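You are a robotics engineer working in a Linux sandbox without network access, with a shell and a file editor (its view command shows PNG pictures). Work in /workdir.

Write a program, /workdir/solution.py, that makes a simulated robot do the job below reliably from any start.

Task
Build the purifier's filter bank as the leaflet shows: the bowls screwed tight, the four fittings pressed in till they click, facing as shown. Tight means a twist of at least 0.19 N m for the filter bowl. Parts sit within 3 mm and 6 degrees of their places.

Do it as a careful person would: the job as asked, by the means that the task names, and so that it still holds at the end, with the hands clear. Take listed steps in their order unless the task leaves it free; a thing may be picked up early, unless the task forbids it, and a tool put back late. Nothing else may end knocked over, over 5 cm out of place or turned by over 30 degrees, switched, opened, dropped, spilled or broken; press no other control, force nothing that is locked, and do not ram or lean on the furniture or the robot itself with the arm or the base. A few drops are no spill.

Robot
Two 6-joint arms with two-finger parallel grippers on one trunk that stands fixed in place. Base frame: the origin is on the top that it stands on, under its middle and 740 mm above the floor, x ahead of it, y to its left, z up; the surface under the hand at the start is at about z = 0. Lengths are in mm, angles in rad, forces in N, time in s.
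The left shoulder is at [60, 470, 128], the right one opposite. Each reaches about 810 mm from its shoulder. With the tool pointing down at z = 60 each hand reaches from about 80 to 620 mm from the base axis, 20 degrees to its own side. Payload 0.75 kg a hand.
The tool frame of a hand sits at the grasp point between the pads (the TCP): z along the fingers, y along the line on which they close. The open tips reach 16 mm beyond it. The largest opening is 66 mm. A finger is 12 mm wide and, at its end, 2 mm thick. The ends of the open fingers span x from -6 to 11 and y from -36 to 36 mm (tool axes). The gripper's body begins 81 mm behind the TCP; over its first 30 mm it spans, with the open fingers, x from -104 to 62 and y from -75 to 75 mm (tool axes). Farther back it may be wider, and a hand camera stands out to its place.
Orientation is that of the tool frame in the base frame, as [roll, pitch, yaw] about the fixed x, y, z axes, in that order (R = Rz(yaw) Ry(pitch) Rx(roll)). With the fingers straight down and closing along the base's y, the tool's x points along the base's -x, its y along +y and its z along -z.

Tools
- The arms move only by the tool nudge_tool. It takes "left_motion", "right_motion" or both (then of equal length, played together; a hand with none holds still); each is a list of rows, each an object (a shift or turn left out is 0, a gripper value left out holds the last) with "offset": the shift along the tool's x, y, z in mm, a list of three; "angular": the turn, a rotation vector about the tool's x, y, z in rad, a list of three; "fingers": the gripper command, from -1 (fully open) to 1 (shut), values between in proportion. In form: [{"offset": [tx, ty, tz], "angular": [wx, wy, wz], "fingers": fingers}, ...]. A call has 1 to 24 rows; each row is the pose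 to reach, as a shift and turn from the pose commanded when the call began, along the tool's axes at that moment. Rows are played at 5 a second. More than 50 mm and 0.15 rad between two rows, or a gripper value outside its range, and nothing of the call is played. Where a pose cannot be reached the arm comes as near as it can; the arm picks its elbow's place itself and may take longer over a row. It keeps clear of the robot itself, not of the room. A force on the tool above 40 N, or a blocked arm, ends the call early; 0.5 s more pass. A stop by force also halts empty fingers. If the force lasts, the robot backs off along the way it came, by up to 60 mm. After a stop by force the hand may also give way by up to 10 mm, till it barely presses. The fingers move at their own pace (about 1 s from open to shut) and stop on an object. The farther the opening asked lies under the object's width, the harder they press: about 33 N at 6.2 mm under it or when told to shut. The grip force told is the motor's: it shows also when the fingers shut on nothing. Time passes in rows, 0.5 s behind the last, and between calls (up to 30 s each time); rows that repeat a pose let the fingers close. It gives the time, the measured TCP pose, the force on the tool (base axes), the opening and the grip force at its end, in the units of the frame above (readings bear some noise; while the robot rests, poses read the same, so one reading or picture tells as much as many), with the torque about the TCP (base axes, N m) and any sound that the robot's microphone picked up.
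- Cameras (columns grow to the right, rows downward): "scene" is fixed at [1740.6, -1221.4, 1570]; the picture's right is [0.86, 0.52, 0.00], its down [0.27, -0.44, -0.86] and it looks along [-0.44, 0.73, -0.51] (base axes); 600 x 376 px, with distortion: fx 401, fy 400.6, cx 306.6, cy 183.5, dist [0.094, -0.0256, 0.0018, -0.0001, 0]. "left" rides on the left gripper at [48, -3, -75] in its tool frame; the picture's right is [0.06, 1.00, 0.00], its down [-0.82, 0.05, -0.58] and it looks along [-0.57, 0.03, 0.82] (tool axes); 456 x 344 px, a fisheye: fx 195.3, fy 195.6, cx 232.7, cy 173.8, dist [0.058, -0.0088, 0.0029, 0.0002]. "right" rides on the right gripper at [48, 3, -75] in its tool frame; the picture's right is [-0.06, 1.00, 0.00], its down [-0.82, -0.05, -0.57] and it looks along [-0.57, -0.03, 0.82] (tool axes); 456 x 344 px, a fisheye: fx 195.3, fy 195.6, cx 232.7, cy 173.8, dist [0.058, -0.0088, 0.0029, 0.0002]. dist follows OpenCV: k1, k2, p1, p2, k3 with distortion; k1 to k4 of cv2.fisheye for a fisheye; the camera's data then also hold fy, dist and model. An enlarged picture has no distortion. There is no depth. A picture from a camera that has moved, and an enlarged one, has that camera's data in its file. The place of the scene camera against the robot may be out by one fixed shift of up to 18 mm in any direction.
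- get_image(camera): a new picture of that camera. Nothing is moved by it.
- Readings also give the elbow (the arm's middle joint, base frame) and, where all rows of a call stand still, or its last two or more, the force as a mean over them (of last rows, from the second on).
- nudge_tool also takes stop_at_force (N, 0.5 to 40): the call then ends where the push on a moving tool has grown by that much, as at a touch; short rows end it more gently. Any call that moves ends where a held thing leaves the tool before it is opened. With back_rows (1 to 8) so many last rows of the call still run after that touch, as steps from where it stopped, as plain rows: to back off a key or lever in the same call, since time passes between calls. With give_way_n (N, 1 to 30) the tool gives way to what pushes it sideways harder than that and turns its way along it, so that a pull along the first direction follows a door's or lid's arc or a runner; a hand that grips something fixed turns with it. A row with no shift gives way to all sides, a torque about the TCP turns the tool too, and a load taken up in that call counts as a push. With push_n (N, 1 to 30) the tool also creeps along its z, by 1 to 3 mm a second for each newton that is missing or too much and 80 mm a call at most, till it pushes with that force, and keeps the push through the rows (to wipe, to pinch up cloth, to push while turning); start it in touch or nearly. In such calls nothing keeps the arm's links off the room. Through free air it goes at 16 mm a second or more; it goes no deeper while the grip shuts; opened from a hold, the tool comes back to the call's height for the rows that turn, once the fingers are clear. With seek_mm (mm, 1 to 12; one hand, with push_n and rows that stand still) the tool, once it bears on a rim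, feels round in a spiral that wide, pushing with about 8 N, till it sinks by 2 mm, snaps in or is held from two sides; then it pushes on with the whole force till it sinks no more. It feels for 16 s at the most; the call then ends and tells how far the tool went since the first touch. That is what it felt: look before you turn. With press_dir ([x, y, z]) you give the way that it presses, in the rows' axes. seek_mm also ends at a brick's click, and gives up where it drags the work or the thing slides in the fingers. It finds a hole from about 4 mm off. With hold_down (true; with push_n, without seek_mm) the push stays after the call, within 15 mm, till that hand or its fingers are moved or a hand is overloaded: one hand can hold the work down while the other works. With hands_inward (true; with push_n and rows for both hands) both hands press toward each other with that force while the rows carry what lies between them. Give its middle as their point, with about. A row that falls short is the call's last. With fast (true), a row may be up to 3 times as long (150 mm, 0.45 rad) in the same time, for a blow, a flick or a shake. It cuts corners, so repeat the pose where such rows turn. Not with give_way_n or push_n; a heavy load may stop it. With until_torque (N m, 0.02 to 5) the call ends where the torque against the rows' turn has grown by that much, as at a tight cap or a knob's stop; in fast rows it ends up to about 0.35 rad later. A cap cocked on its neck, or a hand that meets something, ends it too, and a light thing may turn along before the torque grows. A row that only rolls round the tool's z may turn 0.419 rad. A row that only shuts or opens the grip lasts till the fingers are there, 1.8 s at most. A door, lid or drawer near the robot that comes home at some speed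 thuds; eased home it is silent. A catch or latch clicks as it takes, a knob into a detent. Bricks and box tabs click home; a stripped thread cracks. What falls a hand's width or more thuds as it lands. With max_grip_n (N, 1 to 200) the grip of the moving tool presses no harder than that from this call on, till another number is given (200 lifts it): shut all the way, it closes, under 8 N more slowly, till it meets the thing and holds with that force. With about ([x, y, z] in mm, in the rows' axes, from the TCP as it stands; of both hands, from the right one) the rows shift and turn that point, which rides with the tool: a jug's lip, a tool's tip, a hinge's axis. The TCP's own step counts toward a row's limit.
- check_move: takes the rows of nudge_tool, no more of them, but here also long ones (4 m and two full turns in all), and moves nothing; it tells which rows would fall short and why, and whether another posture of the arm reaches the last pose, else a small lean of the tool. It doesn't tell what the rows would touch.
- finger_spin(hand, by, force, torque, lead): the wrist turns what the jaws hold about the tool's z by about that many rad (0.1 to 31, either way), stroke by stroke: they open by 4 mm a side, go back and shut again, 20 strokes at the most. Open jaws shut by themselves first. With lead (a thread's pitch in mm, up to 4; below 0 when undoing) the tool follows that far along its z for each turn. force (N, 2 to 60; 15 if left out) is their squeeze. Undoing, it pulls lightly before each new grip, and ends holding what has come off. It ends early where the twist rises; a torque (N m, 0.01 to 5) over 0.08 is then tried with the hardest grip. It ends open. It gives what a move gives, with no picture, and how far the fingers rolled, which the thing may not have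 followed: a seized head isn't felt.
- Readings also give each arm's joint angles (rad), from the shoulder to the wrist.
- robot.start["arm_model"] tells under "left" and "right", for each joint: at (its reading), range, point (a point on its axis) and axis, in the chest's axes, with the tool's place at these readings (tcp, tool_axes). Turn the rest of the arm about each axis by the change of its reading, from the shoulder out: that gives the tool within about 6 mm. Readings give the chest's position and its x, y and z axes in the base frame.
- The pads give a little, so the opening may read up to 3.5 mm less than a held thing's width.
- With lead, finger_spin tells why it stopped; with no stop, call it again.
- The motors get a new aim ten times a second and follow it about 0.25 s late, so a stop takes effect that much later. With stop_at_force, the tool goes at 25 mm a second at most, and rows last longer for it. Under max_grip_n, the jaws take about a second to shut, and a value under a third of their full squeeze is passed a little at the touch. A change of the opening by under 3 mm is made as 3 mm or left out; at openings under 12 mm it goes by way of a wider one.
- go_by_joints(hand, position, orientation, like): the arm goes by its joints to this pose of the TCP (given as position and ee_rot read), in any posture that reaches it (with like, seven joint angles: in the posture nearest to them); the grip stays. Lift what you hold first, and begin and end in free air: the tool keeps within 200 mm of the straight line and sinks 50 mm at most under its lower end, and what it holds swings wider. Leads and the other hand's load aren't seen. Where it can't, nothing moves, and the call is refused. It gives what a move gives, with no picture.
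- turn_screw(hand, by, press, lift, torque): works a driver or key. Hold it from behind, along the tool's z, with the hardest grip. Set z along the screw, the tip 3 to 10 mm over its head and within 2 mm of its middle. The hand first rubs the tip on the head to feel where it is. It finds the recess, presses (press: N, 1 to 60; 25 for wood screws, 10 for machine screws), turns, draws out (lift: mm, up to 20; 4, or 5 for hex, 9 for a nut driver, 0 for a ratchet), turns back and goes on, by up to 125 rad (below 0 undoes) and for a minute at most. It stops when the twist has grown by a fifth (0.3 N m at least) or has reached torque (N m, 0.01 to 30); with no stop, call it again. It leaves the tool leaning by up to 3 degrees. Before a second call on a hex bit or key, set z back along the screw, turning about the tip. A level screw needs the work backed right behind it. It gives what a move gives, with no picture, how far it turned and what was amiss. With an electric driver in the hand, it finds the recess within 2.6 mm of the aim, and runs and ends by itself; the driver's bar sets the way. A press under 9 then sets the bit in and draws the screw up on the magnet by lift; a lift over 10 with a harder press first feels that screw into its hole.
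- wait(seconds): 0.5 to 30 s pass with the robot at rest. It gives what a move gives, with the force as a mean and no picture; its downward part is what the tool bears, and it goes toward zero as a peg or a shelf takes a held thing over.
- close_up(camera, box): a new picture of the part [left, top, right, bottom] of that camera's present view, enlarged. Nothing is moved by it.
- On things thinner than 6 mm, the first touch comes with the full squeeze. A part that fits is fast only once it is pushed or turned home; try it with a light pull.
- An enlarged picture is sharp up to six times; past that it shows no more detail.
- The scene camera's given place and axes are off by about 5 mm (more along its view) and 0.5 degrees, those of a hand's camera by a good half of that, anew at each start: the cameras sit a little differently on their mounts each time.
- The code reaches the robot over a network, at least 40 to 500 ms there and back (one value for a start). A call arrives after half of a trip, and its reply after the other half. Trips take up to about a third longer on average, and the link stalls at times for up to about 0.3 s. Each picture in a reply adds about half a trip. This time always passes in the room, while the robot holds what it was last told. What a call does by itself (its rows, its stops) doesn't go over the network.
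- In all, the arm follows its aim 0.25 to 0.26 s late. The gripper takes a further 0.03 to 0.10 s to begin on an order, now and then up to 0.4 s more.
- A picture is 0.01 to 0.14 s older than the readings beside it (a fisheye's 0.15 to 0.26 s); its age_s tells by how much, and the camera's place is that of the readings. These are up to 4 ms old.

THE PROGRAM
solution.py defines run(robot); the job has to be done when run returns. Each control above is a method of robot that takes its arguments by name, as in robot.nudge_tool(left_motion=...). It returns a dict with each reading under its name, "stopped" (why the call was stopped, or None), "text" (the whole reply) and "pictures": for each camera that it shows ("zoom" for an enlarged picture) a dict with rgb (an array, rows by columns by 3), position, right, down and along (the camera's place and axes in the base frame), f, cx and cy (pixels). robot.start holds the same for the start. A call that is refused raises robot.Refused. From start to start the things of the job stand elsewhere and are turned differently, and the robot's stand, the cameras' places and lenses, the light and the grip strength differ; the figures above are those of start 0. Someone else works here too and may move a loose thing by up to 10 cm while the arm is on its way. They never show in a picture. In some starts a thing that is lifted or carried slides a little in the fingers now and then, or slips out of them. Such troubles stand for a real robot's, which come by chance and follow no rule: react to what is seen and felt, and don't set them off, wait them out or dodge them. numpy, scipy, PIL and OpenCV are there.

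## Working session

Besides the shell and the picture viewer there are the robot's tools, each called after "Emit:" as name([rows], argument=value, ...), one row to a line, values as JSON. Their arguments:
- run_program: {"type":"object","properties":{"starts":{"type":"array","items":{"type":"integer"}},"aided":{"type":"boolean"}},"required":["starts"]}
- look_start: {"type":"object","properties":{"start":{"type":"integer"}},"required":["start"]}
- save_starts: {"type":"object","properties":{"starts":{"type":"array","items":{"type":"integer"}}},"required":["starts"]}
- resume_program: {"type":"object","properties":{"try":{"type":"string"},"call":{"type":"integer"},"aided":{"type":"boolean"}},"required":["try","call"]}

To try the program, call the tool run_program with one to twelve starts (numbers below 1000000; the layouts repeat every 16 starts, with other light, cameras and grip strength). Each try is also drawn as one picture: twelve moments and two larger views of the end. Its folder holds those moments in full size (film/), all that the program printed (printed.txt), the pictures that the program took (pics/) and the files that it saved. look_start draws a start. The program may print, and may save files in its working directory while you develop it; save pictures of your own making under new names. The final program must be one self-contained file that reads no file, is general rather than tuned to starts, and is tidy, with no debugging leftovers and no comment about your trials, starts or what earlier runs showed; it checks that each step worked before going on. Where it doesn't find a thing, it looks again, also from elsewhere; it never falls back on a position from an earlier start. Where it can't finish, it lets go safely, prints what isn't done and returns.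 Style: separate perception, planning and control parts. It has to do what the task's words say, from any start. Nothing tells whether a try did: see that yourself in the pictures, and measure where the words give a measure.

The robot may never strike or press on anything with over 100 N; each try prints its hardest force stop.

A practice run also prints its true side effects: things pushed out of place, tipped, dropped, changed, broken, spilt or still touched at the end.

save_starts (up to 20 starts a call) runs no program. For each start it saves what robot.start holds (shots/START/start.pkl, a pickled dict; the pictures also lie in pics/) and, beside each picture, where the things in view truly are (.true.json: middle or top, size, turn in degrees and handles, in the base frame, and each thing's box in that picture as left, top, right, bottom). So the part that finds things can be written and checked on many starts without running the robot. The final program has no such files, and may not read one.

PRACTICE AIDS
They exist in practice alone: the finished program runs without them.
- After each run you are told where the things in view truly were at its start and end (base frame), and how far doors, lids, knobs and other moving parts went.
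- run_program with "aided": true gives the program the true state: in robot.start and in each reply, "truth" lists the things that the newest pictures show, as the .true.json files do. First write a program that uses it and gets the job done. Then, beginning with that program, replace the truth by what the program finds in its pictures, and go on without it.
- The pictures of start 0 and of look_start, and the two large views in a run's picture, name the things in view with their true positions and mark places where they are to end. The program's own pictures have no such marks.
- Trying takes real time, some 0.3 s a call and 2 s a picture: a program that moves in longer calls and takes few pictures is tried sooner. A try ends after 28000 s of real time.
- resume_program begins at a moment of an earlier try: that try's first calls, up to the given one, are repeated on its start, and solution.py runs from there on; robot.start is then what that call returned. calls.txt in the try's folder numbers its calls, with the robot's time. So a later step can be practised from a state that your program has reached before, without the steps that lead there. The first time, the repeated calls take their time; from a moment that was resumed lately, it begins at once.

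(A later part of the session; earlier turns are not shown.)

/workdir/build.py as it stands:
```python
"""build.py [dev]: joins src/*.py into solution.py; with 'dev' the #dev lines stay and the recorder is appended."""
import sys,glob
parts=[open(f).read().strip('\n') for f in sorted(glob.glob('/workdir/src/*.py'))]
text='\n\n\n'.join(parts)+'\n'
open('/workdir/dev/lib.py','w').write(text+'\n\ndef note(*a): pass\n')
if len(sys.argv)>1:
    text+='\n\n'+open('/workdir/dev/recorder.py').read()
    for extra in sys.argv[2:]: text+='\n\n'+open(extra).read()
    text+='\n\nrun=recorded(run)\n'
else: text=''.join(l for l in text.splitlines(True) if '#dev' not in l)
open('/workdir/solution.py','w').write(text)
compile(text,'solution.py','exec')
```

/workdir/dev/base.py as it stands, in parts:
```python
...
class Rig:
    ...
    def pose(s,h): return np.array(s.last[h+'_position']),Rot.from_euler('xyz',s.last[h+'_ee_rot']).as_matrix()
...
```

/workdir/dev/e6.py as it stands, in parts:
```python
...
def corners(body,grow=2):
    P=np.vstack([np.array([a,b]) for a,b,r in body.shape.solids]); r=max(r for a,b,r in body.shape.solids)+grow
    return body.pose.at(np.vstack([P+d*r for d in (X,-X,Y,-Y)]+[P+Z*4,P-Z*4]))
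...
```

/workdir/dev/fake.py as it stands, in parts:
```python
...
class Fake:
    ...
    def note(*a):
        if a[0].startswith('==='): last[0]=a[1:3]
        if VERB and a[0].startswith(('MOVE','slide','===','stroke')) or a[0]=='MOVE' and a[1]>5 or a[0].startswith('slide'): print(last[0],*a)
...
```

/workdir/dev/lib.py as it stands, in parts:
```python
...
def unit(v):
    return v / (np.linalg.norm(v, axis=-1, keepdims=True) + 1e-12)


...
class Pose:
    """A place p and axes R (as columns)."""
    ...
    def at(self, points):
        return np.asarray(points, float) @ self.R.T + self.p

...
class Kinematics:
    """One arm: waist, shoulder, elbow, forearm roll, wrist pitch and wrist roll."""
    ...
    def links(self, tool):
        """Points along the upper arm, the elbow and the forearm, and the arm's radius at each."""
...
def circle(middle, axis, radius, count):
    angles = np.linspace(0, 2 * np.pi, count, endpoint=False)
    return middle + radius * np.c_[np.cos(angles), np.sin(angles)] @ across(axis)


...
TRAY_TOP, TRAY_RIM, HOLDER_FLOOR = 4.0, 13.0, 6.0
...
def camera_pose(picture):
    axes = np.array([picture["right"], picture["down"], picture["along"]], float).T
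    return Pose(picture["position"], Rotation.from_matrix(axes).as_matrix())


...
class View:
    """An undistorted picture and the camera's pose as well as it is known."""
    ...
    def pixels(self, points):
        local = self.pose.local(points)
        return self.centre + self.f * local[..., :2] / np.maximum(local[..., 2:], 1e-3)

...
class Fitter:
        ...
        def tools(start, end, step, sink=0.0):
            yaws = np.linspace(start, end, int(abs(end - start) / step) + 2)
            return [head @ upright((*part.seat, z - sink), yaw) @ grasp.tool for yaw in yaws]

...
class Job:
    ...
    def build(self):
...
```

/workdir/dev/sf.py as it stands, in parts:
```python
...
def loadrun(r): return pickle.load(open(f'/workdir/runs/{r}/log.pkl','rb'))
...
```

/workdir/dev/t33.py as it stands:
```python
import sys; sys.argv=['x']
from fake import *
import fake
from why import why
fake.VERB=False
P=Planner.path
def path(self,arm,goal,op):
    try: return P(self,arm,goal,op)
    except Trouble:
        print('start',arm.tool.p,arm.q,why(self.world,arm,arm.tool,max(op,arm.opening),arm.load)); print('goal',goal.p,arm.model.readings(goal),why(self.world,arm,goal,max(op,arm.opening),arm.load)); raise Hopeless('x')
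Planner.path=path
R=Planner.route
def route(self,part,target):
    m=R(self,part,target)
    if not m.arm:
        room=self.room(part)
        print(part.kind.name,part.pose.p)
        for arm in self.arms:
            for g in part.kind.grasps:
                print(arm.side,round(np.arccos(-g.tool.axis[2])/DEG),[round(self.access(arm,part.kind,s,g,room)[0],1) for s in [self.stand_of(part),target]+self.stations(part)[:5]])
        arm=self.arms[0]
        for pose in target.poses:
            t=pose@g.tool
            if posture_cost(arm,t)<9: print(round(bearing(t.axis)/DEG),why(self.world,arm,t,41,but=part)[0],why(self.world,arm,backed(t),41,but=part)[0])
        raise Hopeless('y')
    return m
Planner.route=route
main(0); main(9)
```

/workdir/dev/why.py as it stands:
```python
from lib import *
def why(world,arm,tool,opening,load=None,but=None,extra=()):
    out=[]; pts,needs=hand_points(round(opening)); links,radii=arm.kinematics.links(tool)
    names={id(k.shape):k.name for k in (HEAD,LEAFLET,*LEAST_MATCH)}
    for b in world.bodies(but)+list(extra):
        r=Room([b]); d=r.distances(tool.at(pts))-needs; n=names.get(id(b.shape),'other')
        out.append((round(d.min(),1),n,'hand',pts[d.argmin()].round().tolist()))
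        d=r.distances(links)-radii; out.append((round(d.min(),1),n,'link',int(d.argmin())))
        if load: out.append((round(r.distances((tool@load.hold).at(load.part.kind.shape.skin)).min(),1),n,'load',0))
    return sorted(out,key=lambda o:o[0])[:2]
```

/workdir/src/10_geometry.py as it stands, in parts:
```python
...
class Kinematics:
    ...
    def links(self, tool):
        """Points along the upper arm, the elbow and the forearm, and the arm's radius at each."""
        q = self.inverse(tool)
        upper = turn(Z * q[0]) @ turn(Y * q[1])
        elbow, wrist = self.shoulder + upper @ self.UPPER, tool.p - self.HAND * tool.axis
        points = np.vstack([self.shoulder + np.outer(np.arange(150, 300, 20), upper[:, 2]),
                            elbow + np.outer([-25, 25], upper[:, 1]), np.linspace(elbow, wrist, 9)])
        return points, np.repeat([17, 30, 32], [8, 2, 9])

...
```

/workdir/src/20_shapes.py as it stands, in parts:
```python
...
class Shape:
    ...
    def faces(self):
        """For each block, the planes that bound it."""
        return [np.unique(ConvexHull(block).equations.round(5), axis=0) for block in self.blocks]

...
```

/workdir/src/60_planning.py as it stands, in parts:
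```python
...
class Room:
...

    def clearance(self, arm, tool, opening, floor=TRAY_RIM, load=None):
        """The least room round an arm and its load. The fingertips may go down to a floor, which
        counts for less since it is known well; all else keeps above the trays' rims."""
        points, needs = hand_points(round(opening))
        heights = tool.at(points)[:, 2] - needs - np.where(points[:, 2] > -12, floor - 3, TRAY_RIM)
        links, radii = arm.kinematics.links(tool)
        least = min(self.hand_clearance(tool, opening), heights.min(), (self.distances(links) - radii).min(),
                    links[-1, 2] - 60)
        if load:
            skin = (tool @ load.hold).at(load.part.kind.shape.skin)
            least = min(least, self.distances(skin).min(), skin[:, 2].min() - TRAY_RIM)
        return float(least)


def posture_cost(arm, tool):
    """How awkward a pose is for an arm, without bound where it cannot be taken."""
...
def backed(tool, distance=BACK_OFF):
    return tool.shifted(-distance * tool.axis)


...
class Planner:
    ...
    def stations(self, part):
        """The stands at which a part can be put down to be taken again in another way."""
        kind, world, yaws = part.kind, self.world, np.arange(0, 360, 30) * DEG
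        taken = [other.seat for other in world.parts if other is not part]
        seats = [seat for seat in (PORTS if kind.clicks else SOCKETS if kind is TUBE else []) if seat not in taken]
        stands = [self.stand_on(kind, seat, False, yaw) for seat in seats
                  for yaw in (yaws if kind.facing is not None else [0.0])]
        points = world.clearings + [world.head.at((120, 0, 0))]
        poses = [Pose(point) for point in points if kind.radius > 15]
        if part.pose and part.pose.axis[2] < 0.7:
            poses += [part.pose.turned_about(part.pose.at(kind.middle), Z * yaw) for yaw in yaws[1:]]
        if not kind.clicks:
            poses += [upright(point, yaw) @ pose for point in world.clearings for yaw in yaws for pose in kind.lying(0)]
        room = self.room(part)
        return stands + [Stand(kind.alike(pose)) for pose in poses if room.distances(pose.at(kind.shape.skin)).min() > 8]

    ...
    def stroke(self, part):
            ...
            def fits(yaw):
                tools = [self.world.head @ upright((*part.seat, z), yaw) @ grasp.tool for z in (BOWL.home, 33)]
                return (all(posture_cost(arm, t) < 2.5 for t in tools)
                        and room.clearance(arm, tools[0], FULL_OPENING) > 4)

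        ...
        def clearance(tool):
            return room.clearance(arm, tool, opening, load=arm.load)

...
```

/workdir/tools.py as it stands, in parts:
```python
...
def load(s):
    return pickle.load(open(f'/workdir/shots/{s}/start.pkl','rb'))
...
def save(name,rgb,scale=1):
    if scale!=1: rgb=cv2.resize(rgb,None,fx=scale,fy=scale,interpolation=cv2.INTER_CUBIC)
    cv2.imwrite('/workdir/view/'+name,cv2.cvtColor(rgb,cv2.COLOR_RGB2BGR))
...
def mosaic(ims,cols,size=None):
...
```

```bash
cd /workdir; cat > dev/ed.py <<'E'
def sub(path,old,new,count=1):
    path='/workdir/src/'+path
    s=open(path).read(); assert old in s,(path,old); open(path,'w').write(s.replace(old,new,count))
def between(path,a,b,new):
    path='/workdir/src/'+path
    s=open(path).read(); i=s.index(a); j=s.index(b,i) if b else len(s); open(path,'w').write(s[:i]+new+s[j:])
E
cd dev; python3 - <<'E'
from ed import *
p='60_planning.py'
sub(p,'''    def clearance(self, arm, tool, opening, floor=TRAY_RIM, load=None):''','''    def clearance(self, arm, tool, opening, floor=TRAY_RIM, load=None):''')
sub(p,'''        counts for less since it is known well; all else keeps above the trays' rims."""''','''        counts for less since it is known well; all else keeps above a tray's rim round that floor."""''')
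sub(p,"np.where(points[:, 2] > -12, floor - 3, TRAY_RIM)","np.where(points[:, 2] > -12, floor - 3, min(floor + 8, TRAY_RIM))")
sub(p,"points = world.clearings + [world.head.at((120, 0, 0))]","points = world.clearings + list(world.head.at([(112, y, 0) for y in (-30, 0, 30, 60)]))")
sub(p,'''                return (all(posture_cost(arm, t) < 2.5 for t in tools)
''','''                return (all(posture_cost(arm, t) < 2.5 for t in [*tools, backed(tools[1])])
''')
E
cd ..; python3 build.py; cd dev;  export OMP_NUM_THREADS=1 OPENBLAS_NUM_THREADS=1; (timeout 560 python3 fake.py 0 1 2 3 5 6 > /tmp/d1.txt 2>&1 &  timeout 560 python3 fake.py 9 7 11 13 14 15 > /tmp/d2.txt 2>&1; wait); cat /tmp/d1.txt /tmp/d2.txt | grep -v "slide from\|^The filter" | cut -c1-130 | uniq
```

```text
('blue inlet elbow', -123.0) MOVE 7.6 left [524. 362.   6.] -> (46.1, 41.0) hd/lean [-84, 25]
0 sim 1171 calls 588 pics 216 cpu 30
   path left 15 clear 2.6 164.9 2.6 ('filter bowl', 0.0)
1 sim 1194 calls 590 pics 216 cpu 30
2 sim 1173 calls 579 pics 212 cpu 26
('blue inlet elbow', -123.0) MOVE 8.5 left [577. 348.   6.] -> (46.1, -41.0) hd/lean [-84, 35]
3 sim 1220 calls 606 pics 224 cpu 27
('blue inlet elbow', -123.0) MOVE 8.8 left [614. 368.   6.] -> (46.1, -123.0) hd/lean [-87, 55]
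('mineral cartridge', 82.0) MOVE 5.2 right [ 524. -336.    4.] -> (-17.0, 82.0) hd/lean [120, 45]
   path right 37 clear 7.9 13.7 28.6 ('carbon cartridge', 0.0)
   path right 55 clear 6.1 21.1 11.2 ('carbon cartridge', 0.0)
   path right 19 clear 8.8 12.3 37.2 ('end cap', 0.0)
While fitting the end cap: the right arm has no clear way.
GIVE UP ('end cap', 0.0) fitting the end cap does not work out
   path right 7 clear -2.5 29.0 -2.5 ('end cap', 0.0)
   path right 19 clear 4.1 7.7 10.6 ('end cap', 0.0)
Not done: end cap (socket 2), end cap (socket 1), filter bowl (socket 3), filter bowl (socket 2), filter bowl (socket 1), blue inl
5 sim 510 calls 232 pics 113 cpu 22
   path left 13 clear 2.6 115.2 2.6 ('blue inlet elbow', -123.0)
('blue inlet elbow', -123.0) MOVE 7.7 left [608. 409.   6.] -> (46.1, -41.0) hd/lean [-92, 35]
('rubber seal', -82.0) MOVE 6.2 left [504. 257.   4.] -> (-17.0, -82.0) hd/lean [-100, 40]
6 sim 1223 calls 608 pics 222 cpu 29
   path left 18 clear 9.7 66.3 15.5 ('blue inlet elbow', -123.0)
('blue inlet elbow', -123.0) MOVE 11.1 left [610. 431.   6.] -> (46.1, 41.0) hd/lean [-78, 35]
   path left 14 clear 5.6 38.3 8.0 ('blue inlet elbow', -123.0)
('core tube', -82.0) MOVE 5.4 left [456. 257.   4.] -> (-17.0, 0.0) hd/lean [-30, 25]
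   path left 19 clear 7.3 12.6 19.4 ('core tube', -82.0)
GIVE UP ('rubber seal', -82.0) there is no way to get the rubber seal to its seat
Not done: rubber seal (socket 1), rubber seal (socket 2), rubber seal (socket 3), mineral cartridge (socket 3), carbon cartridge (
9 sim 289 calls 132 pics 62 cpu 22
('blue inlet elbow', -123.0) MOVE 9.0 left [595. 416.   6.] -> (46.1, -41.0) hd/lean [-84, 35]
('rubber seal', -82.0) MOVE 13.2 left [516. 249.   4.] -> None hd/lean [-90, 40]
7 sim 1235 calls 612 pics 223 cpu 49
   path right 51 clear 20.5 20.7 20.5 ('filter bowl', -82.0)
   path right 49 clear 17.2 52.3 17.2 ('filter bowl', -82.0)
11 sim 1175 calls 583 pics 210 cpu 29
13 sim 1246 calls 623 pics 226 cpu 26
('blue inlet elbow', -123.0) MOVE 7.1 left [530. 366.   6.] -> (46.1, 41.0) hd/lean [-93, 25]
14 sim 1151 calls 576 pics 212 cpu 24
15 sim 1191 calls 583 pics 212 cpu 26
```

```bash
cd /workdir/dev; cat > t34.py <<'E'
from sf import *
from tools import load
ims=[]
for s in (5,9):
    pic=pickle.load(open(f'/workdir/runs/012_start{s}/scene.pkl','rb')); v=View(pic,camera_pose(pic)); d=loadrun(f'012_start{s}')
    st=load(s); i=[k for k,l in enumerate(d['log']) if l[1].get('camera')=='scene'][0]; r=[l[2] for l in d['log'][:i] if 'left_position' in l[2]][-1]
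    im=cv2.resize(pic['rgb'],None,fx=2,fy=2,interpolation=cv2.INTER_CUBIC)
    for side in ('left','right'):
        K=Kinematics(np.add(st['chest position'],st['arm_model'][side]['point'][1]))
        t=Pose(r[side+'_position'],Rotation.from_euler('xyz',r[side+'_ee_rot']).as_matrix()); P,R=K.links(t)
        for p,rad in zip(P,R):
            u=v.pixels(p)*2; cv2.circle(im,tuple(u.astype(int)),int(2*rad*v.f/np.linalg.norm(p-v.pose.p)),(255,0,255),1)
    ims.append(im[:520])
save('a.png',mosaic(ims[:1],1))
E
python3 t34.py; ls ../runs/013_start5/film ../runs/013_start5/pics | head -30
```

```text
../runs/013_start5/film:
00_0s.png
01_0s.png
02_9s.png
03_9s.png
04_9s.png
05_9s.png
06_14s.png
07_14s.png
08_14s.png
09_14s.png
10_17s.png
11_17s.png

../runs/013_start5/pics:
000_left.json
000_left.png
000_right.json
000_right.png
000_scene.json
000_scene.png
007_zoom.json
007_zoom.png
013_zoom.json
013_zoom.png
```

View /workdir/view/a.png

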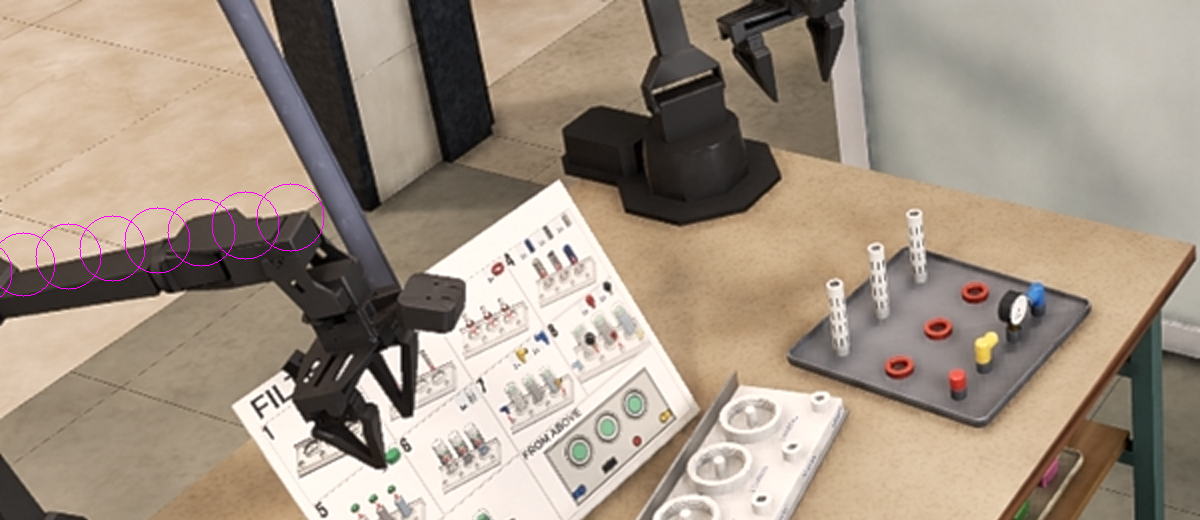

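```bash
cd /workdir/dev; python3 - <<'E'
from ed import *
sub('10_geometry.py',"np.linspace(elbow, wrist, 9)])","np.linspace(elbow, wrist, 13)])")
sub('10_geometry.py',"np.repeat([17, 30, 32], [8, 2, 9])","np.repeat([17, 27, 22, 30], [8, 4, 6, 5])")
E
cd ..; python3 build.py; cd dev; sed -i 's/^main(0); main(9)/main(5); main(9)/' t33.py; python3 t33.py 2>&1 | grep -v "^Not done" | cut -c1-200| tail -40
```

```text
('blue inlet elbow', -123.0) slide from [462.1 -27.6   0. ] 10.6 to [425.  -27.6   0. ] 0.0
('blue inlet elbow', -123.0) MOVE 8.8 left [614. 368.   6.] -> (46.1, -123.0) hd/lean [-87, 55]
   path right 15 clear 2.0 30.8 2.0 ('mineral cartridge', 82.0)
   path right 57 clear 5.6 10.7 28.6 ('carbon cartridge', 0.0)
   path right 55 clear 8.5 21.1 11.5 ('carbon cartridge', 0.0)
start [ 600.  -259.5   55.3] [ 0.3  0.6  1.4  0.5  0.7 -0.9] [(np.float64(30.6), 'filter bowl', 'hand', [18.0, 75.0, -102.0]), (np.float64(46.2), 'end cap', 'hand', [15.0, -30.0, -10.0])]
goal [406.6  50.6 153.2] [ 0.9  0.6  1.   0.2  1.  -0.4] [(np.float64(4.5), 'leaflet', 'link', 9), (np.float64(16.3), 'core tube', 'load', 0)]
GIVE UP ('end cap', 82.0) x
('end cap', 82.0) slide from [425.  -27.6   0. ] 0.0 to [462.1 -27.6   0. ] 10.6
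5 sim 480 calls 217 pics 105 cpu 18
('blue inlet elbow', -123.0) slide from [537.8  25.5   0. ] 4.7 to [425.   25.5   0. ] 0.0
('blue inlet elbow', -123.0) MOVE 10.5 left [610. 431.   6.] -> (46.1, 41.0) hd/lean [-78, 35]
   path left 31 clear 6.4 15.6 13.9 ('core tube', -82.0)
   path right 47 clear 17.2 52.3 17.2 ('filter bowl', -82.0)
('red stopper', 41.0) slide from [425.   25.5   0. ] 0.0 to [537.8  25.5   0. ] 4.7
The filter bank is built.
9 sim 1248 calls 614 pics 222 cpu 32
```

```bash
cd /workdir/dev; python3 - <<'E'
from ed import *
sub('20_shapes.py','''        """For each block, the planes that bound it."""
        return [np.unique(ConvexHull(block).equations.round(5), axis=0) for block in self.blocks]''',
'''        """For each block, the planes that bound it. Further planes blunt its edges and corners."""
        ways = unit(np.array([way for way in product((-1.0, 0.0, 1.0), repeat=3) if any(way)]))
        return [np.unique(np.vstack([ConvexHull(block).equations, np.c_[ways, -(block @ ways.T).max(0)]]).round(4), axis=0)
                for block in self.blocks]''')
E
cd ..; python3 build.py; cd dev;  export OMP_NUM_THREADS=1 OPENBLAS_NUM_THREADS=1; (timeout 560 python3 fake.py 5 1 2 3 0 6 > /tmp/d1.txt 2>&1 &  timeout 560 python3 fake.py 9 7 11 13 14 15 > /tmp/d2.txt 2>&1; wait); cat /tmp/d1.txt /tmp/d2.txt | grep -v "slide from\|^The filter" | cut -c1-130 | uniq
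```

```text
('blue inlet elbow', -123.0) MOVE 8.4 left [614. 368.   6.] -> (46.1, -41.0) hd/lean [-87, 45]
5 sim 1219 calls 608 pics 222 cpu 24
1 sim 1164 calls 579 pics 210 cpu 28
2 sim 1168 calls 577 pics 212 cpu 28
('blue inlet elbow', -123.0) MOVE 8.5 left [577. 348.   6.] -> (46.1, -41.0) hd/lean [-84, 35]
3 sim 1219 calls 607 pics 222 cpu 28
('blue inlet elbow', -123.0) MOVE 7.6 left [524. 362.   6.] -> (46.1, 41.0) hd/lean [-84, 25]
0 sim 1170 calls 588 pics 216 cpu 26
   path right 12 clear -1.1 145.4 -1.1 ('blue inlet elbow', -123.0)
('blue inlet elbow', -123.0) MOVE 7.6 left [608. 409.   6.] -> (46.1, -41.0) hd/lean [-92, 35]
6 sim 1201 calls 597 pics 218 cpu 30
('blue inlet elbow', -123.0) MOVE 9.0 left [610. 431.   6.] -> (46.1, -41.0) hd/lean [-78, 35]
   path right 47 clear 17.2 52.3 17.2 ('filter bowl', -82.0)
9 sim 1229 calls 610 pics 222 cpu 29
('blue inlet elbow', -123.0) MOVE 8.7 left [595. 416.   6.] -> (46.1, -41.0) hd/lean [-84, 35]
7 sim 1205 calls 598 pics 218 cpu 28
   path right 51 clear 20.7 20.7 24.2 ('filter bowl', -82.0)
   path right 49 clear 17.2 52.3 17.2 ('filter bowl', -82.0)
11 sim 1171 calls 583 pics 210 cpu 29
   path right 50 clear 17.2 17.2 24.2 ('filter bowl', -82.0)
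13 sim 1212 calls 601 pics 218 cpu 27
('blue inlet elbow', -123.0) MOVE 7.1 left [530. 366.   6.] -> (46.1, 41.0) hd/lean [-93, 25]
14 sim 1150 calls 576 pics 212 cpu 26
15 sim 1193 calls 584 pics 212 cpu 30
```

```bash
cd /workdir
python3 build.py dev
```

```text
(no output)
```

Emit:
run_program(starts=[0,5,9], aided=true)

```text
start 0: the program ran to its end; ended at 549 s after 349 calls; force stops 0; side effects: none; picture: runs/014_start0/film.png
truly, at the start (base frame, mm): filter head middle [419.0, -38.0, 24.0], turned 91.0 degrees; core tube middle [366.0, 185.0, 52.0], turned 92.0 degrees; rubber seal middle [446.0, 188.0, 9.0], turned 92.0 degrees; sediment cartridge middle [472.0, -255.0, 44.0], turned 90.0 degrees; end cap middle [550.0, -415.0, 11.0], turned 90.0 degrees; core tube middle [363.0, 265.0, 52.0], turned 92.0 degrees; rubber seal middle [443.0, 268.0, 9.0], turned 92.0 degrees; carbon cartridge middle [472.0, -415.0, 44.0], turned 90.0 degrees; end cap middle [550.0, -335.0, 11.0], turned 90.0 degrees; core tube middle [361.0, 345.0, 52.0], turned 92.0 degrees; rubber seal middle [441.0, 348.0, 9.0], turned 92.0 degrees; mineral cartridge middle [472.0, -335.0, 44.0], turned 90.0 degrees; end cap middle [550.0, -255.0, 11.0], turned 90.0 degrees; filter bowl middle [398.0, -527.0, 28.0], turned 58.0 degrees; filter bowl middle [385.0, -335.0, 60.0], turned 90.0 degrees; filter bowl middle [385.0, -255.0, 60.0], turned 90.0 degrees
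truly, at the end (base frame, mm): filter head middle [418.0, -38.0, 24.0], turned 91.0 degrees; core tube middle [401.0, -120.0, 73.0], turned 8.0 degrees; rubber seal middle [400.0, -118.0, 121.0], turned -9.0 degrees; sediment cartridge middle [472.0, -255.0, 44.0], turned 90.0 degrees; end cap middle [550.0, -415.0, 11.0], turned 90.0 degrees; core tube middle [400.0, -39.0, 73.0], turned 50.0 degrees; rubber seal middle [441.0, 269.0, 9.0], turned 92.0 degrees; carbon cartridge middle [472.0, -415.0, 44.0], turned 90.0 degrees; end cap middle [550.0, -335.0, 11.0], turned 90.0 degrees; core tube middle [398.0, 43.0, 73.0], turned 62.0 degrees; rubber seal middle [438.0, 349.0, 9.0], turned 92.0 degrees; mineral cartridge middle [472.0, -335.0, 44.0], turned 90.0 degrees; end cap middle [550.0, -255.0, 11.0], turned 90.0 degrees; filter bowl middle [398.0, -527.0, 28.0], turned 58.0 degrees; filter bowl middle [385.0, -335.0, 60.0], turned 90.0 degrees; filter bowl middle [385.0, -255.0, 60.0], turned 90.0 degrees
Giving up: the rubber seal is not found.
Not done: rubber seal (socket 1), rubber seal (socket 2), rubber seal (socket 3), mineral cartridge (socket 3), carbon cartridge (socket 2), sediment cartridge (socket 1), end cap (socket 3), end cap (socket 2), end cap (socket 1), filter bowl (socket 3), filter bowl (socket 2), filter bowl (socket 1), blue inlet elbow (port 1), yellow outlet elbow (port 4), pressure gauge (port 2), red stopper (port 3).

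start 5: the program ran to its end; ended at 1683 s after 1341 calls; force stops 2, the hardest at 48 N; side effects: fb cartridge0 on the floor; picture: runs/014_start5/film.png
truly, at the start (base frame, mm): filter head middle [461.0, -27.0, 24.0], turned 101.0 degrees; core tube middle [435.0, 218.0, 52.0], turned 86.0 degrees; rubber seal middle [515.0, 212.0, 9.0], turned 86.0 degrees; sediment cartridge middle [522.0, -255.0, 44.0], turned 90.0 degrees; end cap middle [600.0, -415.0, 11.0], turned 90.0 degrees; core tube middle [441.0, 298.0, 52.0], turned 86.0 degrees; rubber seal middle [521.0, 292.0, 9.0], turned 86.0 degrees; carbon cartridge middle [522.0, -415.0, 44.0], turned 90.0 degrees; end cap middle [600.0, -335.0, 11.0], turned 90.0 degrees; core tube middle [447.0, 378.0, 52.0], turned 86.0 degrees; rubber seal middle [527.0, 372.0, 9.0], turned 86.0 degrees; mineral cartridge middle [522.0, -335.0, 44.0], turned 90.0 degrees; end cap middle [600.0, -255.0, 11.0], turned 90.0 degrees; filter bowl middle [452.0, -431.0, 60.0], turned -104.0 degrees; filter bowl middle [435.0, -335.0, 60.0], turned 90.0 degrees; filter bowl middle [435.0, -255.0, 60.0], turned 90.0 degrees
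truly, at the end (base frame, mm): filter head middle [456.0, -21.0, 24.0], turned 101.0 degrees; core tube middle [418.0, -64.0, 51.0], turned 25.0 degrees; rubber seal middle [399.0, -18.0, 54.0], turned 29.0 degrees; sediment cartridge middle [946.0, -40.0, -721.0], turned -38.0 degrees; end cap middle [423.0, 57.0, 120.0], turned 110.0 degrees; core tube middle [438.0, -25.0, 73.0], turned 71.0 degrees; carbon cartridge middle [439.0, -25.0, 85.0], turned 142.0 degrees; end cap middle [545.0, -48.0, 7.0], turned -154.0 degrees; core tube middle [422.0, 56.0, 73.0], turned 58.0 degrees; rubber seal middle [422.0, 57.0, 30.0], turned 56.0 degrees; mineral cartridge middle [422.0, 55.0, 74.0], turned 8.0 degrees; end cap middle [522.0, -334.0, 11.0], turned 172.0 degrees; filter bowl middle [452.0, -431.0, 60.0], turned -104.0 degrees; filter bowl middle [435.0, -335.0, 60.0], turned 90.0 degrees; filter bowl middle [464.0, -264.0, 60.0], turned 90.0 degrees; inlet elbow middle [525.0, -140.0, 46.0], turned 102.0 degrees
Giving up: there is no way to get the end cap to its seat.
Not done: end cap (socket 2), end cap (socket 1), filter bowl (socket 3), filter bowl (socket 2), filter bowl (socket 1), blue inlet elbow (port 1), yellow outlet elbow (port 4), pressure gauge (port 2), red stopper (port 3).

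start 9: the program ran to its end; ended at 1136 s after 641 calls; force stops 0; side effects: none; picture: runs/014_start9/film.png
truly, at the start (base frame, mm): filter head middle [534.0, 19.0, 24.0], turned 94.0 degrees; core tube middle [454.0, 252.0, 52.0], turned 93.0 degrees; rubber seal middle [534.0, 256.0, 9.0], turned 93.0 degrees; sediment cartridge middle [522.0, -205.0, 44.0], turned 90.0 degrees; end cap middle [600.0, -365.0, 11.0], turned 90.0 degrees; core tube middle [450.0, 332.0, 52.0], turned 93.0 degrees; rubber seal middle [530.0, 336.0, 9.0], turned 93.0 degrees; carbon cartridge middle [522.0, -365.0, 44.0], turned 90.0 degrees; end cap middle [600.0, -285.0, 11.0], turned 90.0 degrees; core tube middle [447.0, 412.0, 52.0], turned 93.0 degrees; mineral cartridge middle [522.0, -285.0, 44.0], turned 90.0 degrees; end cap middle [600.0, -205.0, 11.0], turned 90.0 degrees; filter bowl middle [482.0, -506.0, 28.0], turned -176.0 degrees; filter bowl middle [435.0, -285.0, 60.0], turned 90.0 degrees; filter bowl middle [435.0, -205.0, 60.0], turned 90.0 degrees; outlet elbow middle [616.0, 312.0, 25.0], turned 93.0 degrees
truly, at the end (base frame, mm): filter head middle [412.0, 15.0, 24.0], turned 89.0 degrees; core tube middle [392.0, -67.0, 73.0], turned 64.0 degrees; rubber seal middle [392.0, -68.0, 123.0], turned 74.0 degrees; sediment cartridge middle [522.0, -205.0, 44.0], turned 90.0 degrees; end cap middle [600.0, -365.0, 11.0], turned 90.0 degrees; core tube middle [395.0, 97.0, 73.0], turned 61.0 degrees; rubber seal middle [523.0, 335.0, 9.0], turned 93.0 degrees; carbon cartridge middle [522.0, -365.0, 44.0], turned 90.0 degrees; end cap middle [600.0, -285.0, 11.0], turned 90.0 degrees; core tube middle [394.0, 16.0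, 73.0], turned 43.0 degrees; rubber seal middle [518.0, 415.0, 9.0], turned 94.0 degrees; mineral cartridge middle [522.0, -285.0, 44.0], turned 90.0 degrees; end cap middle [600.0, -205.0, 11.0], turned 90.0 degrees; filter bowl middle [482.0, -506.0, 28.0], turned -176.0 degrees; filter bowl middle [435.0, -285.0, 60.0], turned 90.0 degrees; filter bowl middle [435.0, -205.0, 60.0], turned 90.0 degrees
Giving up: there is no way to get the rubber seal to its seat.
Not done: rubber seal (socket 2), rubber seal (socket 3), mineral cartridge (socket 3), carbon cartridge (socket 2), sediment cartridge (socket 1), end cap (socket 3), end cap (socket 2), end cap (socket 1), filter bowl (socket 3), filter bowl (socket 2), filter bowl (socket 1), blue inlet elbow (port 1), yellow outlet elbow (port 4), pressure gauge (port 2), red stopper (port 3).
```

```bash
cd /workdir; grep -v "calib" runs/014_start0/out.txt | cut -c1-190 | head -150
```

```text
[50 88s] leaflet [(np.float64(0.58), array([269.3, -64.3,   0. ]), 3)]
[50 88s] found rubber seal 3 [(np.float64(0.8), array([441., 354.,   4.]), np.float64(1.0)), (np.float64(0.8), array([444., 273.,   4.]), np.float64(1.0)), (np.float64(0.74), array([447., 19
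[50 88s] found yellow outlet elbow 1 [(np.float64(0.4), array([530., 242.,   6.]), np.float64(1.0))]
[50 88s] found blue inlet elbow 1 [(np.float64(0.36), array([525., 362.,   6.]), np.float64(1.0))]
[50 88s] found red stopper 1 [(np.float64(0.49), array([532., 190.,   6.]), np.float64(1.0))]
[50 88s] found core tube 3 [(np.float64(0.61), array([364., 270.,   4.]), np.float64(1.0)), (np.float64(0.6), array([361., 350.,   4.]), np.float64(1.0)), (np.float64(0.57), array([368., 191
[50 88s] found pressure gauge 1 [(np.float64(0.45), array([528., 307.,   6.]), np.float64(1.0))]
[50 88s] found end cap 3 [(np.float64(0.62), array([ 557., -408.,    4.]), np.float64(1.0)), (np.float64(0.58), array([ 556., -328.,    4.]), np.float64(1.0)), (np.float64(0.56), array([ 555
[50 88s] found mineral cartridge 1 [(np.float64(0.56), array([ 478., -329.,    4.]), np.float64(1.0))]
[50 88s] found carbon cartridge 1 [(np.float64(0.64), array([ 478., -409.,    4.]), np.float64(1.0))]
[50 88s] found sediment cartridge 1 [(np.float64(0.55), array([ 477., -249.,    4.]), np.float64(1.0))]
[50 88s] found filter bowl 3 [(np.float64(0.43), array([ 388., -330.,    4.]), np.float64(1.0)), (np.float64(0.41), array([ 388., -246.,    4.]), np.float64(1.0)), (np.float64(0.32), array([
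[50 88s] === STEP blue inlet elbow -123.0 False
[50 88s] MOVE 7.7 left [525. 362.   6.] -> (46.1, 41.0) hd/lean [-85, 25]
[52 122s] loose blue inlet elbow 22 131 0.9 [ 1.1 -0.6 -1.6 -0.   0.  -2.8] match 0.54
[54 124s] loose blue inlet elbow 23 132 0.92 [-0.3 -0.2 -0.2 -0.2  0.1  0.1] match 0.54
[57 128s]   at grasp [0.2 0.4 0.1]
[58 129s]   gripped 14.7 32.5 [-0.3  0.3  1.3]
[60 131s] load blue inlet elbow 24 139 0.71 [-1.1  0.5 -0.  -1.2 -0.  -1.2] match 0.47
[62 136s] load blue inlet elbow 25 139 0.68 [-0.   0.   0.1  0.  -0.   0.3] match 0.45
[63 136s] head 26 188 0.79 [-0.3  0.  -0.3 -0.  -0.   0. ]
[65 138s] load blue inlet elbow 27 140 0.66 [ 0.  -0.   0.1 -0.1  0.1 -0.3] match 0.47
[66 138s] head 28 177 0.74 [-0.1  0.  -0.   0.  -0.1 -0.1]
[67 140s]   hover 8 [-0.2  0.5  8.3]
[68 141s]   hover 4 [0.3 1.  5.7]
[69 142s]   hover 3 [-0.3 -0.6  0.6]
[70 143s]   TRY blue inlet elbow 0 [ 0.2  0.2 -6.8] aim [0. 0. 0.] F [-0.7, 0.3, 1.1]
[71 144s]   low 30.0 [ 0.4  0.4 31.4] F [6.3, -5.9, -0.3]
[75 149s] head 29 251 0.65 [ 0.7  0.3  0.1  0.  -0.1  0.2]
[76 149s] seated blue inlet elbow 30 130 0.89 [ 0.  -0.3 25.6] [-0. -0.] yaw -90.7 match 0.45
[76 149s] MOVE 1.8 right [465.   9.  26.] -> (46.1, -123.0) hd/lean [91, 25]
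[79 158s] head 31 256 0.71 [-0.8  0.7  1.5 -0.1 -0.1 -0.2]
[80 158s] seated blue inlet elbow 32 207 0.86 [-0.3  0.3 25.2] [ 0.1 -0. ] yaw -90.7 match 0.64
[82 160s] head 33 198 0.77 [ 0.2 -0.4  1.3 -0.1 -0.1  0. ]
[83 160s] seated blue inlet elbow 34 218 0.83 [-0.1  0.5 25.5] [0.1 0.1] yaw -90.7 match 0.63
[86 164s]   at grasp [ 0.6  0.1 -0.5]
[87 166s]   gripped 14.3 33.2 [ 0.7  0.  -0.3]
[89 168s] load blue inlet elbow 35 192 0.79 [ 0.4  0.5 -1.3  0.2  0.2  0.3] match 0.36
[91 170s] load blue inlet elbow 36 188 0.78 [-0.  -0.   0.1  0.  -0.1  0. ] match 0.39
[92 170s] head 37 195 0.74 [ 0.3 -1.   1.8 -0.1 -0.   0.1]
[94 172s] load blue inlet elbow 38 188 0.78 [-0.  0.  0. -0.  0. -0.] match 0.39
[95 172s] head 39 191 0.79 [ 0.2 -0.3  2.  -0.1  0.  -0. ]
[96 174s]   hover 8 [-1.   0.6  9.3]
[97 175s]   hover 4 [-1.7 -0.4  4.9]
[98 176s]   hover 3 [-1.4  0.1  3.6]
[99 178s]   hover 3 [ 0.9 -1.   2.6]
[100 179s]   TRY blue inlet elbow 0 [-0.5  0.1 -8.5] aim [0. 0. 0.] F [0.9, 0.5, 1.5]
[101 180s]   low 30.0 [ 0.3 -0.4 26.8] F [6.5, 4.1, -1.1]
[105 184s] head 40 215 0.71 [ 0.4 -0.2  2.1 -0.2  0.   0.1]
[106 184s] seated blue inlet elbow 41 210 0.85 [-1.1  1.1 26.3] [0.1 0.2] yaw -93.4 match 0.64
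[106 184s] === STEP pressure gauge -41.0 False
[106 184s] MOVE 2.5 left [528. 307.   6.] -> (46.1, -41.0) hd/lean [-88, 45]
[109 194s] loose pressure gauge 42 161 0.7 [-0.2 -1.  -1.5 -0.   0.3 -0.5] match 0.33
[111 196s] loose pressure gauge 43 169 0.5 [-1.2 -0.4 -0.1  0.   0.9 -2.8] match 0.33
[115 201s]   at grasp [ 0.2  0.1 -2.1]
[116 202s]   gripped 16.8 33.3 [ 0.3 -0.1 -2.1]
[118 204s] load pressure gauge 44 105 0.75 [-0.1  1.2  0.1 -1.8  0.3  0.6] match 0.37
[120 208s] load pressure gauge 45 105 0.76 [-0.  -0.   0.1  0.  -0.1 -0.1] match 0.35
[121 208s] head 46 177 0.74 [-2.3 -0.   0.1  0.1 -0.  -0.1]
[123 210s] load pressure gauge 47 105 0.75 [ 0.  -0.  -0.1  0.1 -0.  -0. ] match 0.36
[124 210s] head 48 183 0.74 [0.6 0.  0.3 0.1 0.  0. ]
[125 212s]   hover 8 [-1.3 -1.   8.2]
[126 214s]   hover 4 [-0.3  0.3  1.7]
[127 215s]   TRY pressure gauge 0 [-0.2 -0.9 -5.6] aim [0. 0. 0.] F [1.9, -1.3, 1.4]
[128 216s]   low 30.0 [ 0.2 -0.  31.6] F [-4.0, 3.8, -0.6]
[132 220s] head 49 215 0.65 [ 0.2  0.4  0.4  0.  -0.1  0.2]
[133 220s] seated pressure gauge 50 140 0.82 [-0.  -0.  27.3] [-0.2 -0.1] yaw 2.9 match 0.32
[133 220s] === STEP core tube -82.0 True
[133 220s] MOVE 1.5 left [368. 191.   4.] -> (-17.0, -82.0) hd/lean [30, 45]
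[135 227s] loose core tube 51 101 0.72 [-2.7 -1.5  1.   0.2  0.  -0. ] match 0.62
[137 228s] loose core tube 52 101 0.76 [ 0.2  0.2 -0.1  0.3 -0.1  0. ] match 0.58
[139 232s]   at grasp [ 0.3 -0.4  0.8]
[140 233s]   gripped 16.8 33.0 [0.7 0.5 0.1]
[142 235s] load core tube 53 86 0.79 [-0.2 -0.4  0.7  0.4 -1.4 -0.3] match 0.57
[144 239s] load core tube 54 86 0.79 [ 0.1  0.1 -0.1 -0.1 -0.   0.1] match 0.54
[145 239s] head 55 94 0.72 [-0.1 -0.6 -0.2 -0.   0.  -0.4]
[147 242s] load core tube 56 86 0.8 [-0.   0.1  0.  -0.1 -0.   0. ] match 0.56
[148 242s] head 57 104 0.62 [-0.2  0.1  0.1 -0.   0.   0.2]
[149 244s]   hover 8 [ 0.1 -1.2  8.8]
[150 245s]   hover 4 [-0.5  0.7  2.5]
[151 246s]   hover 3 [-0.7  1.   1.1]
[152 247s]   hover 3 [-1.  -2.   0.8]
[153 248s]   TRY core tube 0 [-0.5 -0.2 -8. ] aim [0. 0. 0.] F [-0.4, -2.3, 1.4]
[154 249s]   low 24.0 [ 0.3 -0.2 26.1] F [-2.3, 2.1, 5.2]
[155 251s]   press 7 [-1.3 -0.4 25.7] F [0.1, -1.5, 16.2] 
[159 255s] head 58 159 0.71 [ 0.1 -0.   0.5  0.   0.1  0.1]
[160 255s] seated core tube 59 101 0.74 [-0.3  0.3 26. ] [-0.   0.1] yaw -60.0 match 0.58
[160 255s] === STEP core tube 0.0 True
[160 255s] MOVE 0.2 left [364. 270.   4.] -> (-17.0, 0.0) hd/lean [-20, 25]
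[162 260s] loose core tube 60 115 0.9 [-2.4  1.3  1.4  0.1  0.4 -0. ] match 0.66
[164 261s] loose core tube 61 115 0.89 [ 0.5 -0.7 -0.3 -0.1 -0.   0. ] match 0.65
[166 264s]   at grasp [-0.1 -0.2  0.3]
[167 266s]   gripped 16.4 32.5 [-0.2 -0.1  0. ]
[169 268s] load core tube 62 90 0.84 [-0.2 -0.   0.8  0.2  0.3 -0.1] match 0.57
[171 271s] load core tube 63 93 0.74 [-0.2  0.   0.3  0.  -0.1 -0. ] match 0.57
[172 271s] head 64 190 0.83 [ 0.2  0.4 -0.1  0.   0.  -0.1]
[174 273s] load core tube 65 91 0.74 [-0.1 -0.1  0.3  0.1  0.2 -0. ] match 0.58
[175 273s] head 66 191 0.82 [-0.1 -0.2  0.4  0.   0.   0. ]
[176 275s]   hover 8 [ 0.2 -0.6  4.8]
[177 276s]   hover 4 [-0.  -0.6  3.9]
[178 278s]   TRY core tube 0 [ 0.5 -0.3 -3.8] aim [0. 0. 0.] F [0.9, -0.8, 1.4]
[179 279s]   low 24.0 [ 1.  -0.5 27.1] F [1.3, -1.9, 2.3]
[180 281s]   press 7 [-1.6 -0.1 24.9] F [-0.4, -0.6, 8.8] 
[184 285s] head 67 245 0.84 [-0.2  0.7  0.2 -0.   0.1 -0. ]
[185 285s] seated core tube 68 117 0.8 [ 0.3  0.2 26. ] [-0.  0.] yaw -60.0 match 0.64
[185 285s] === STEP core tube 82.0 True
[185 285s] MOVE 0.0 left [361. 350.   4.] -> (-17.0, 82.0) hd/lean [-20, 15]
[187 289s] loose core tube 69 130 0.9 [-2.8  1.8  0.9 -0.   0.1  0. ] match 0.66
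[189 291s] loose core tube 70 130 0.87 [ 0.1 -0.5 -0.1 -0.   0.1  0. ] match 0.63
[193 296s]   at grasp [-0.   0.7  2.7]
[194 298s]   gripped 16.4 33.3 [0.1 0.6 3. ]
[196 299s] load core tube 71 99 0.9 [-0.9 -0.3  0.3  0.5 -0.4 -0.1] match 0.57
[198 303s] load core tube 72 99 0.83 [ 0.2  0.1 -0.1 -0.   0.1  0. ] match 0.54
[199 303s] head 73 119 0.97 [-0.  -0.4 -0.1 -0.   0.   0.1]
[201 305s] load core tube 74 99 0.83 [-0.2  0.   0.2 -0.  -0.   0. ] match 0.57
[202 305s] head 75 126 0.94 [ 0.3  0.1 -0.2  0.   0.  -0. ]
[203 306s]   hover 8 [1.1 0.9 6.2]
[204 308s]   hover 4 [ 0.3 -1.3  5.7]
[205 309s]   hover 3 [-1.2 -0.5  1.4]
[206 310s]   hover 3 [ 0.1 -1.3  5.4]
[207 311s]   TRY core tube 0 [ 0.6 -1.  -6.6] aim [0. 0. 0.] F [1.1, -0.1, 3.2]
[208 312s]   low 24.0 [ 0.6 -1.  26.1] F [0.8, 0.5, 9.3]
[209 314s]   press 7 [ 0.  -0.8 26. ] F [3.5, -2.3, 17.7] 
[213 318s] head 76 167 0.88 [-0.2  0.2  0.1 -0.   0.  -0.1]
[214 318s] seated core tube 77 130 0.84 [-0.  -0.1 26.2] [-0.1  0. ] yaw -50.0 match 0.64
[214 318s] === STEP rubber seal -82.0 True
[214 318s] MOVE 3.8 left [447. 194.   4.] -> (-17.0, -82.0) hd/lean [40, 40]
[216 326s] loose rubber seal 78 199 0.85 [-2.8  0.7 -0.7  0.2  0.1  0. ] match 0.68
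[218 328s] loose rubber seal 79 234 0.81 [-0.1  0.1 -0.   0.2  0.   0. ] match 0.67
[220 331s]   at grasp [0.1 0.1 0.6]
[221 332s]   gripped 30.8 0.6 [0.6 0.3 0.5]
[223 334s] load rubber seal 80 197 0.86 [-0.6  0.4  1.8  0.1 -0.7 -0.1] match 0.59
[225 340s] load rubber seal 81 200 0.81 [ 0.  -0.   0.   0.1 -0.  -0.1] match 0.55
[226 340s] head 82 91 0.67 [-0.3 -0.2  0.3  0.  -0.   0. ]
[228 342s] load rubber seal 83 200 0.83 [ 0.  0. -0.  0. -0. -0.] match 0.53
[229 342s] head 84 90 0.67 [-0.  -0.   0.3  0.1 -0.  -0.1]
[230 344s]   hover 8 [-1.4 -0.4  2.8]
[231 345s]   hover 4 [-0.1 -0.4  2.1]
[233 346s] load rubber seal 85 210 0.56 [  0.3  -0.    2.8   0.1 -10.2  -0.1] match 0.45
[233 346s]   TRY rubber seal 0 [ 2.2  0.2 -5.2] aim [0. 0. 0.] F [3.5, -7.7, 2.4]
[234 348s]   low 65.0 [-0.8  1.3 65.2] F [-5.5, 9.3, -0.9]
[238 352s] head 86 143 0.78 [ 0.  -0.1  0.6  0.   0.   0. ]
[239 352s] seated rubber seal 87 91 0.16 [ 0.1 -0.2 27.2] [ 0.2 -0.1] yaw -60.0 match 0.0
[241 355s] head 88 180 0.82 [-0.3  0.8  0.1  0.   0.  -0. ]
[242 355s] seated rubber seal 89 74 0.22 [ 0.1  0.1 16.3] [0.1 0. ] yaw -60.0 match 0.0
[244 358s] head 90 187 0.81 [ 0.1 -0.8  0.6  0.  -0.  -0. ]
[245 358s] seated rubber seal 91 66 0.23 [-0.1 -0.7 19.3] [ 0.2 -0.3] yaw -60.0 match 0.0
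[247 362s] head 92 156 0.8 [ 0.2 -0.   0.3 -0.1  0.   0.1]
[248 362s] seated rubber seal 93 0 0.0 [ 0. -0. 25.] [0.  0.1] yaw -60.0 match 0.0
[248 362s] PRINT While fitting the rubber seal: the rubber seal is not where it should be.
```

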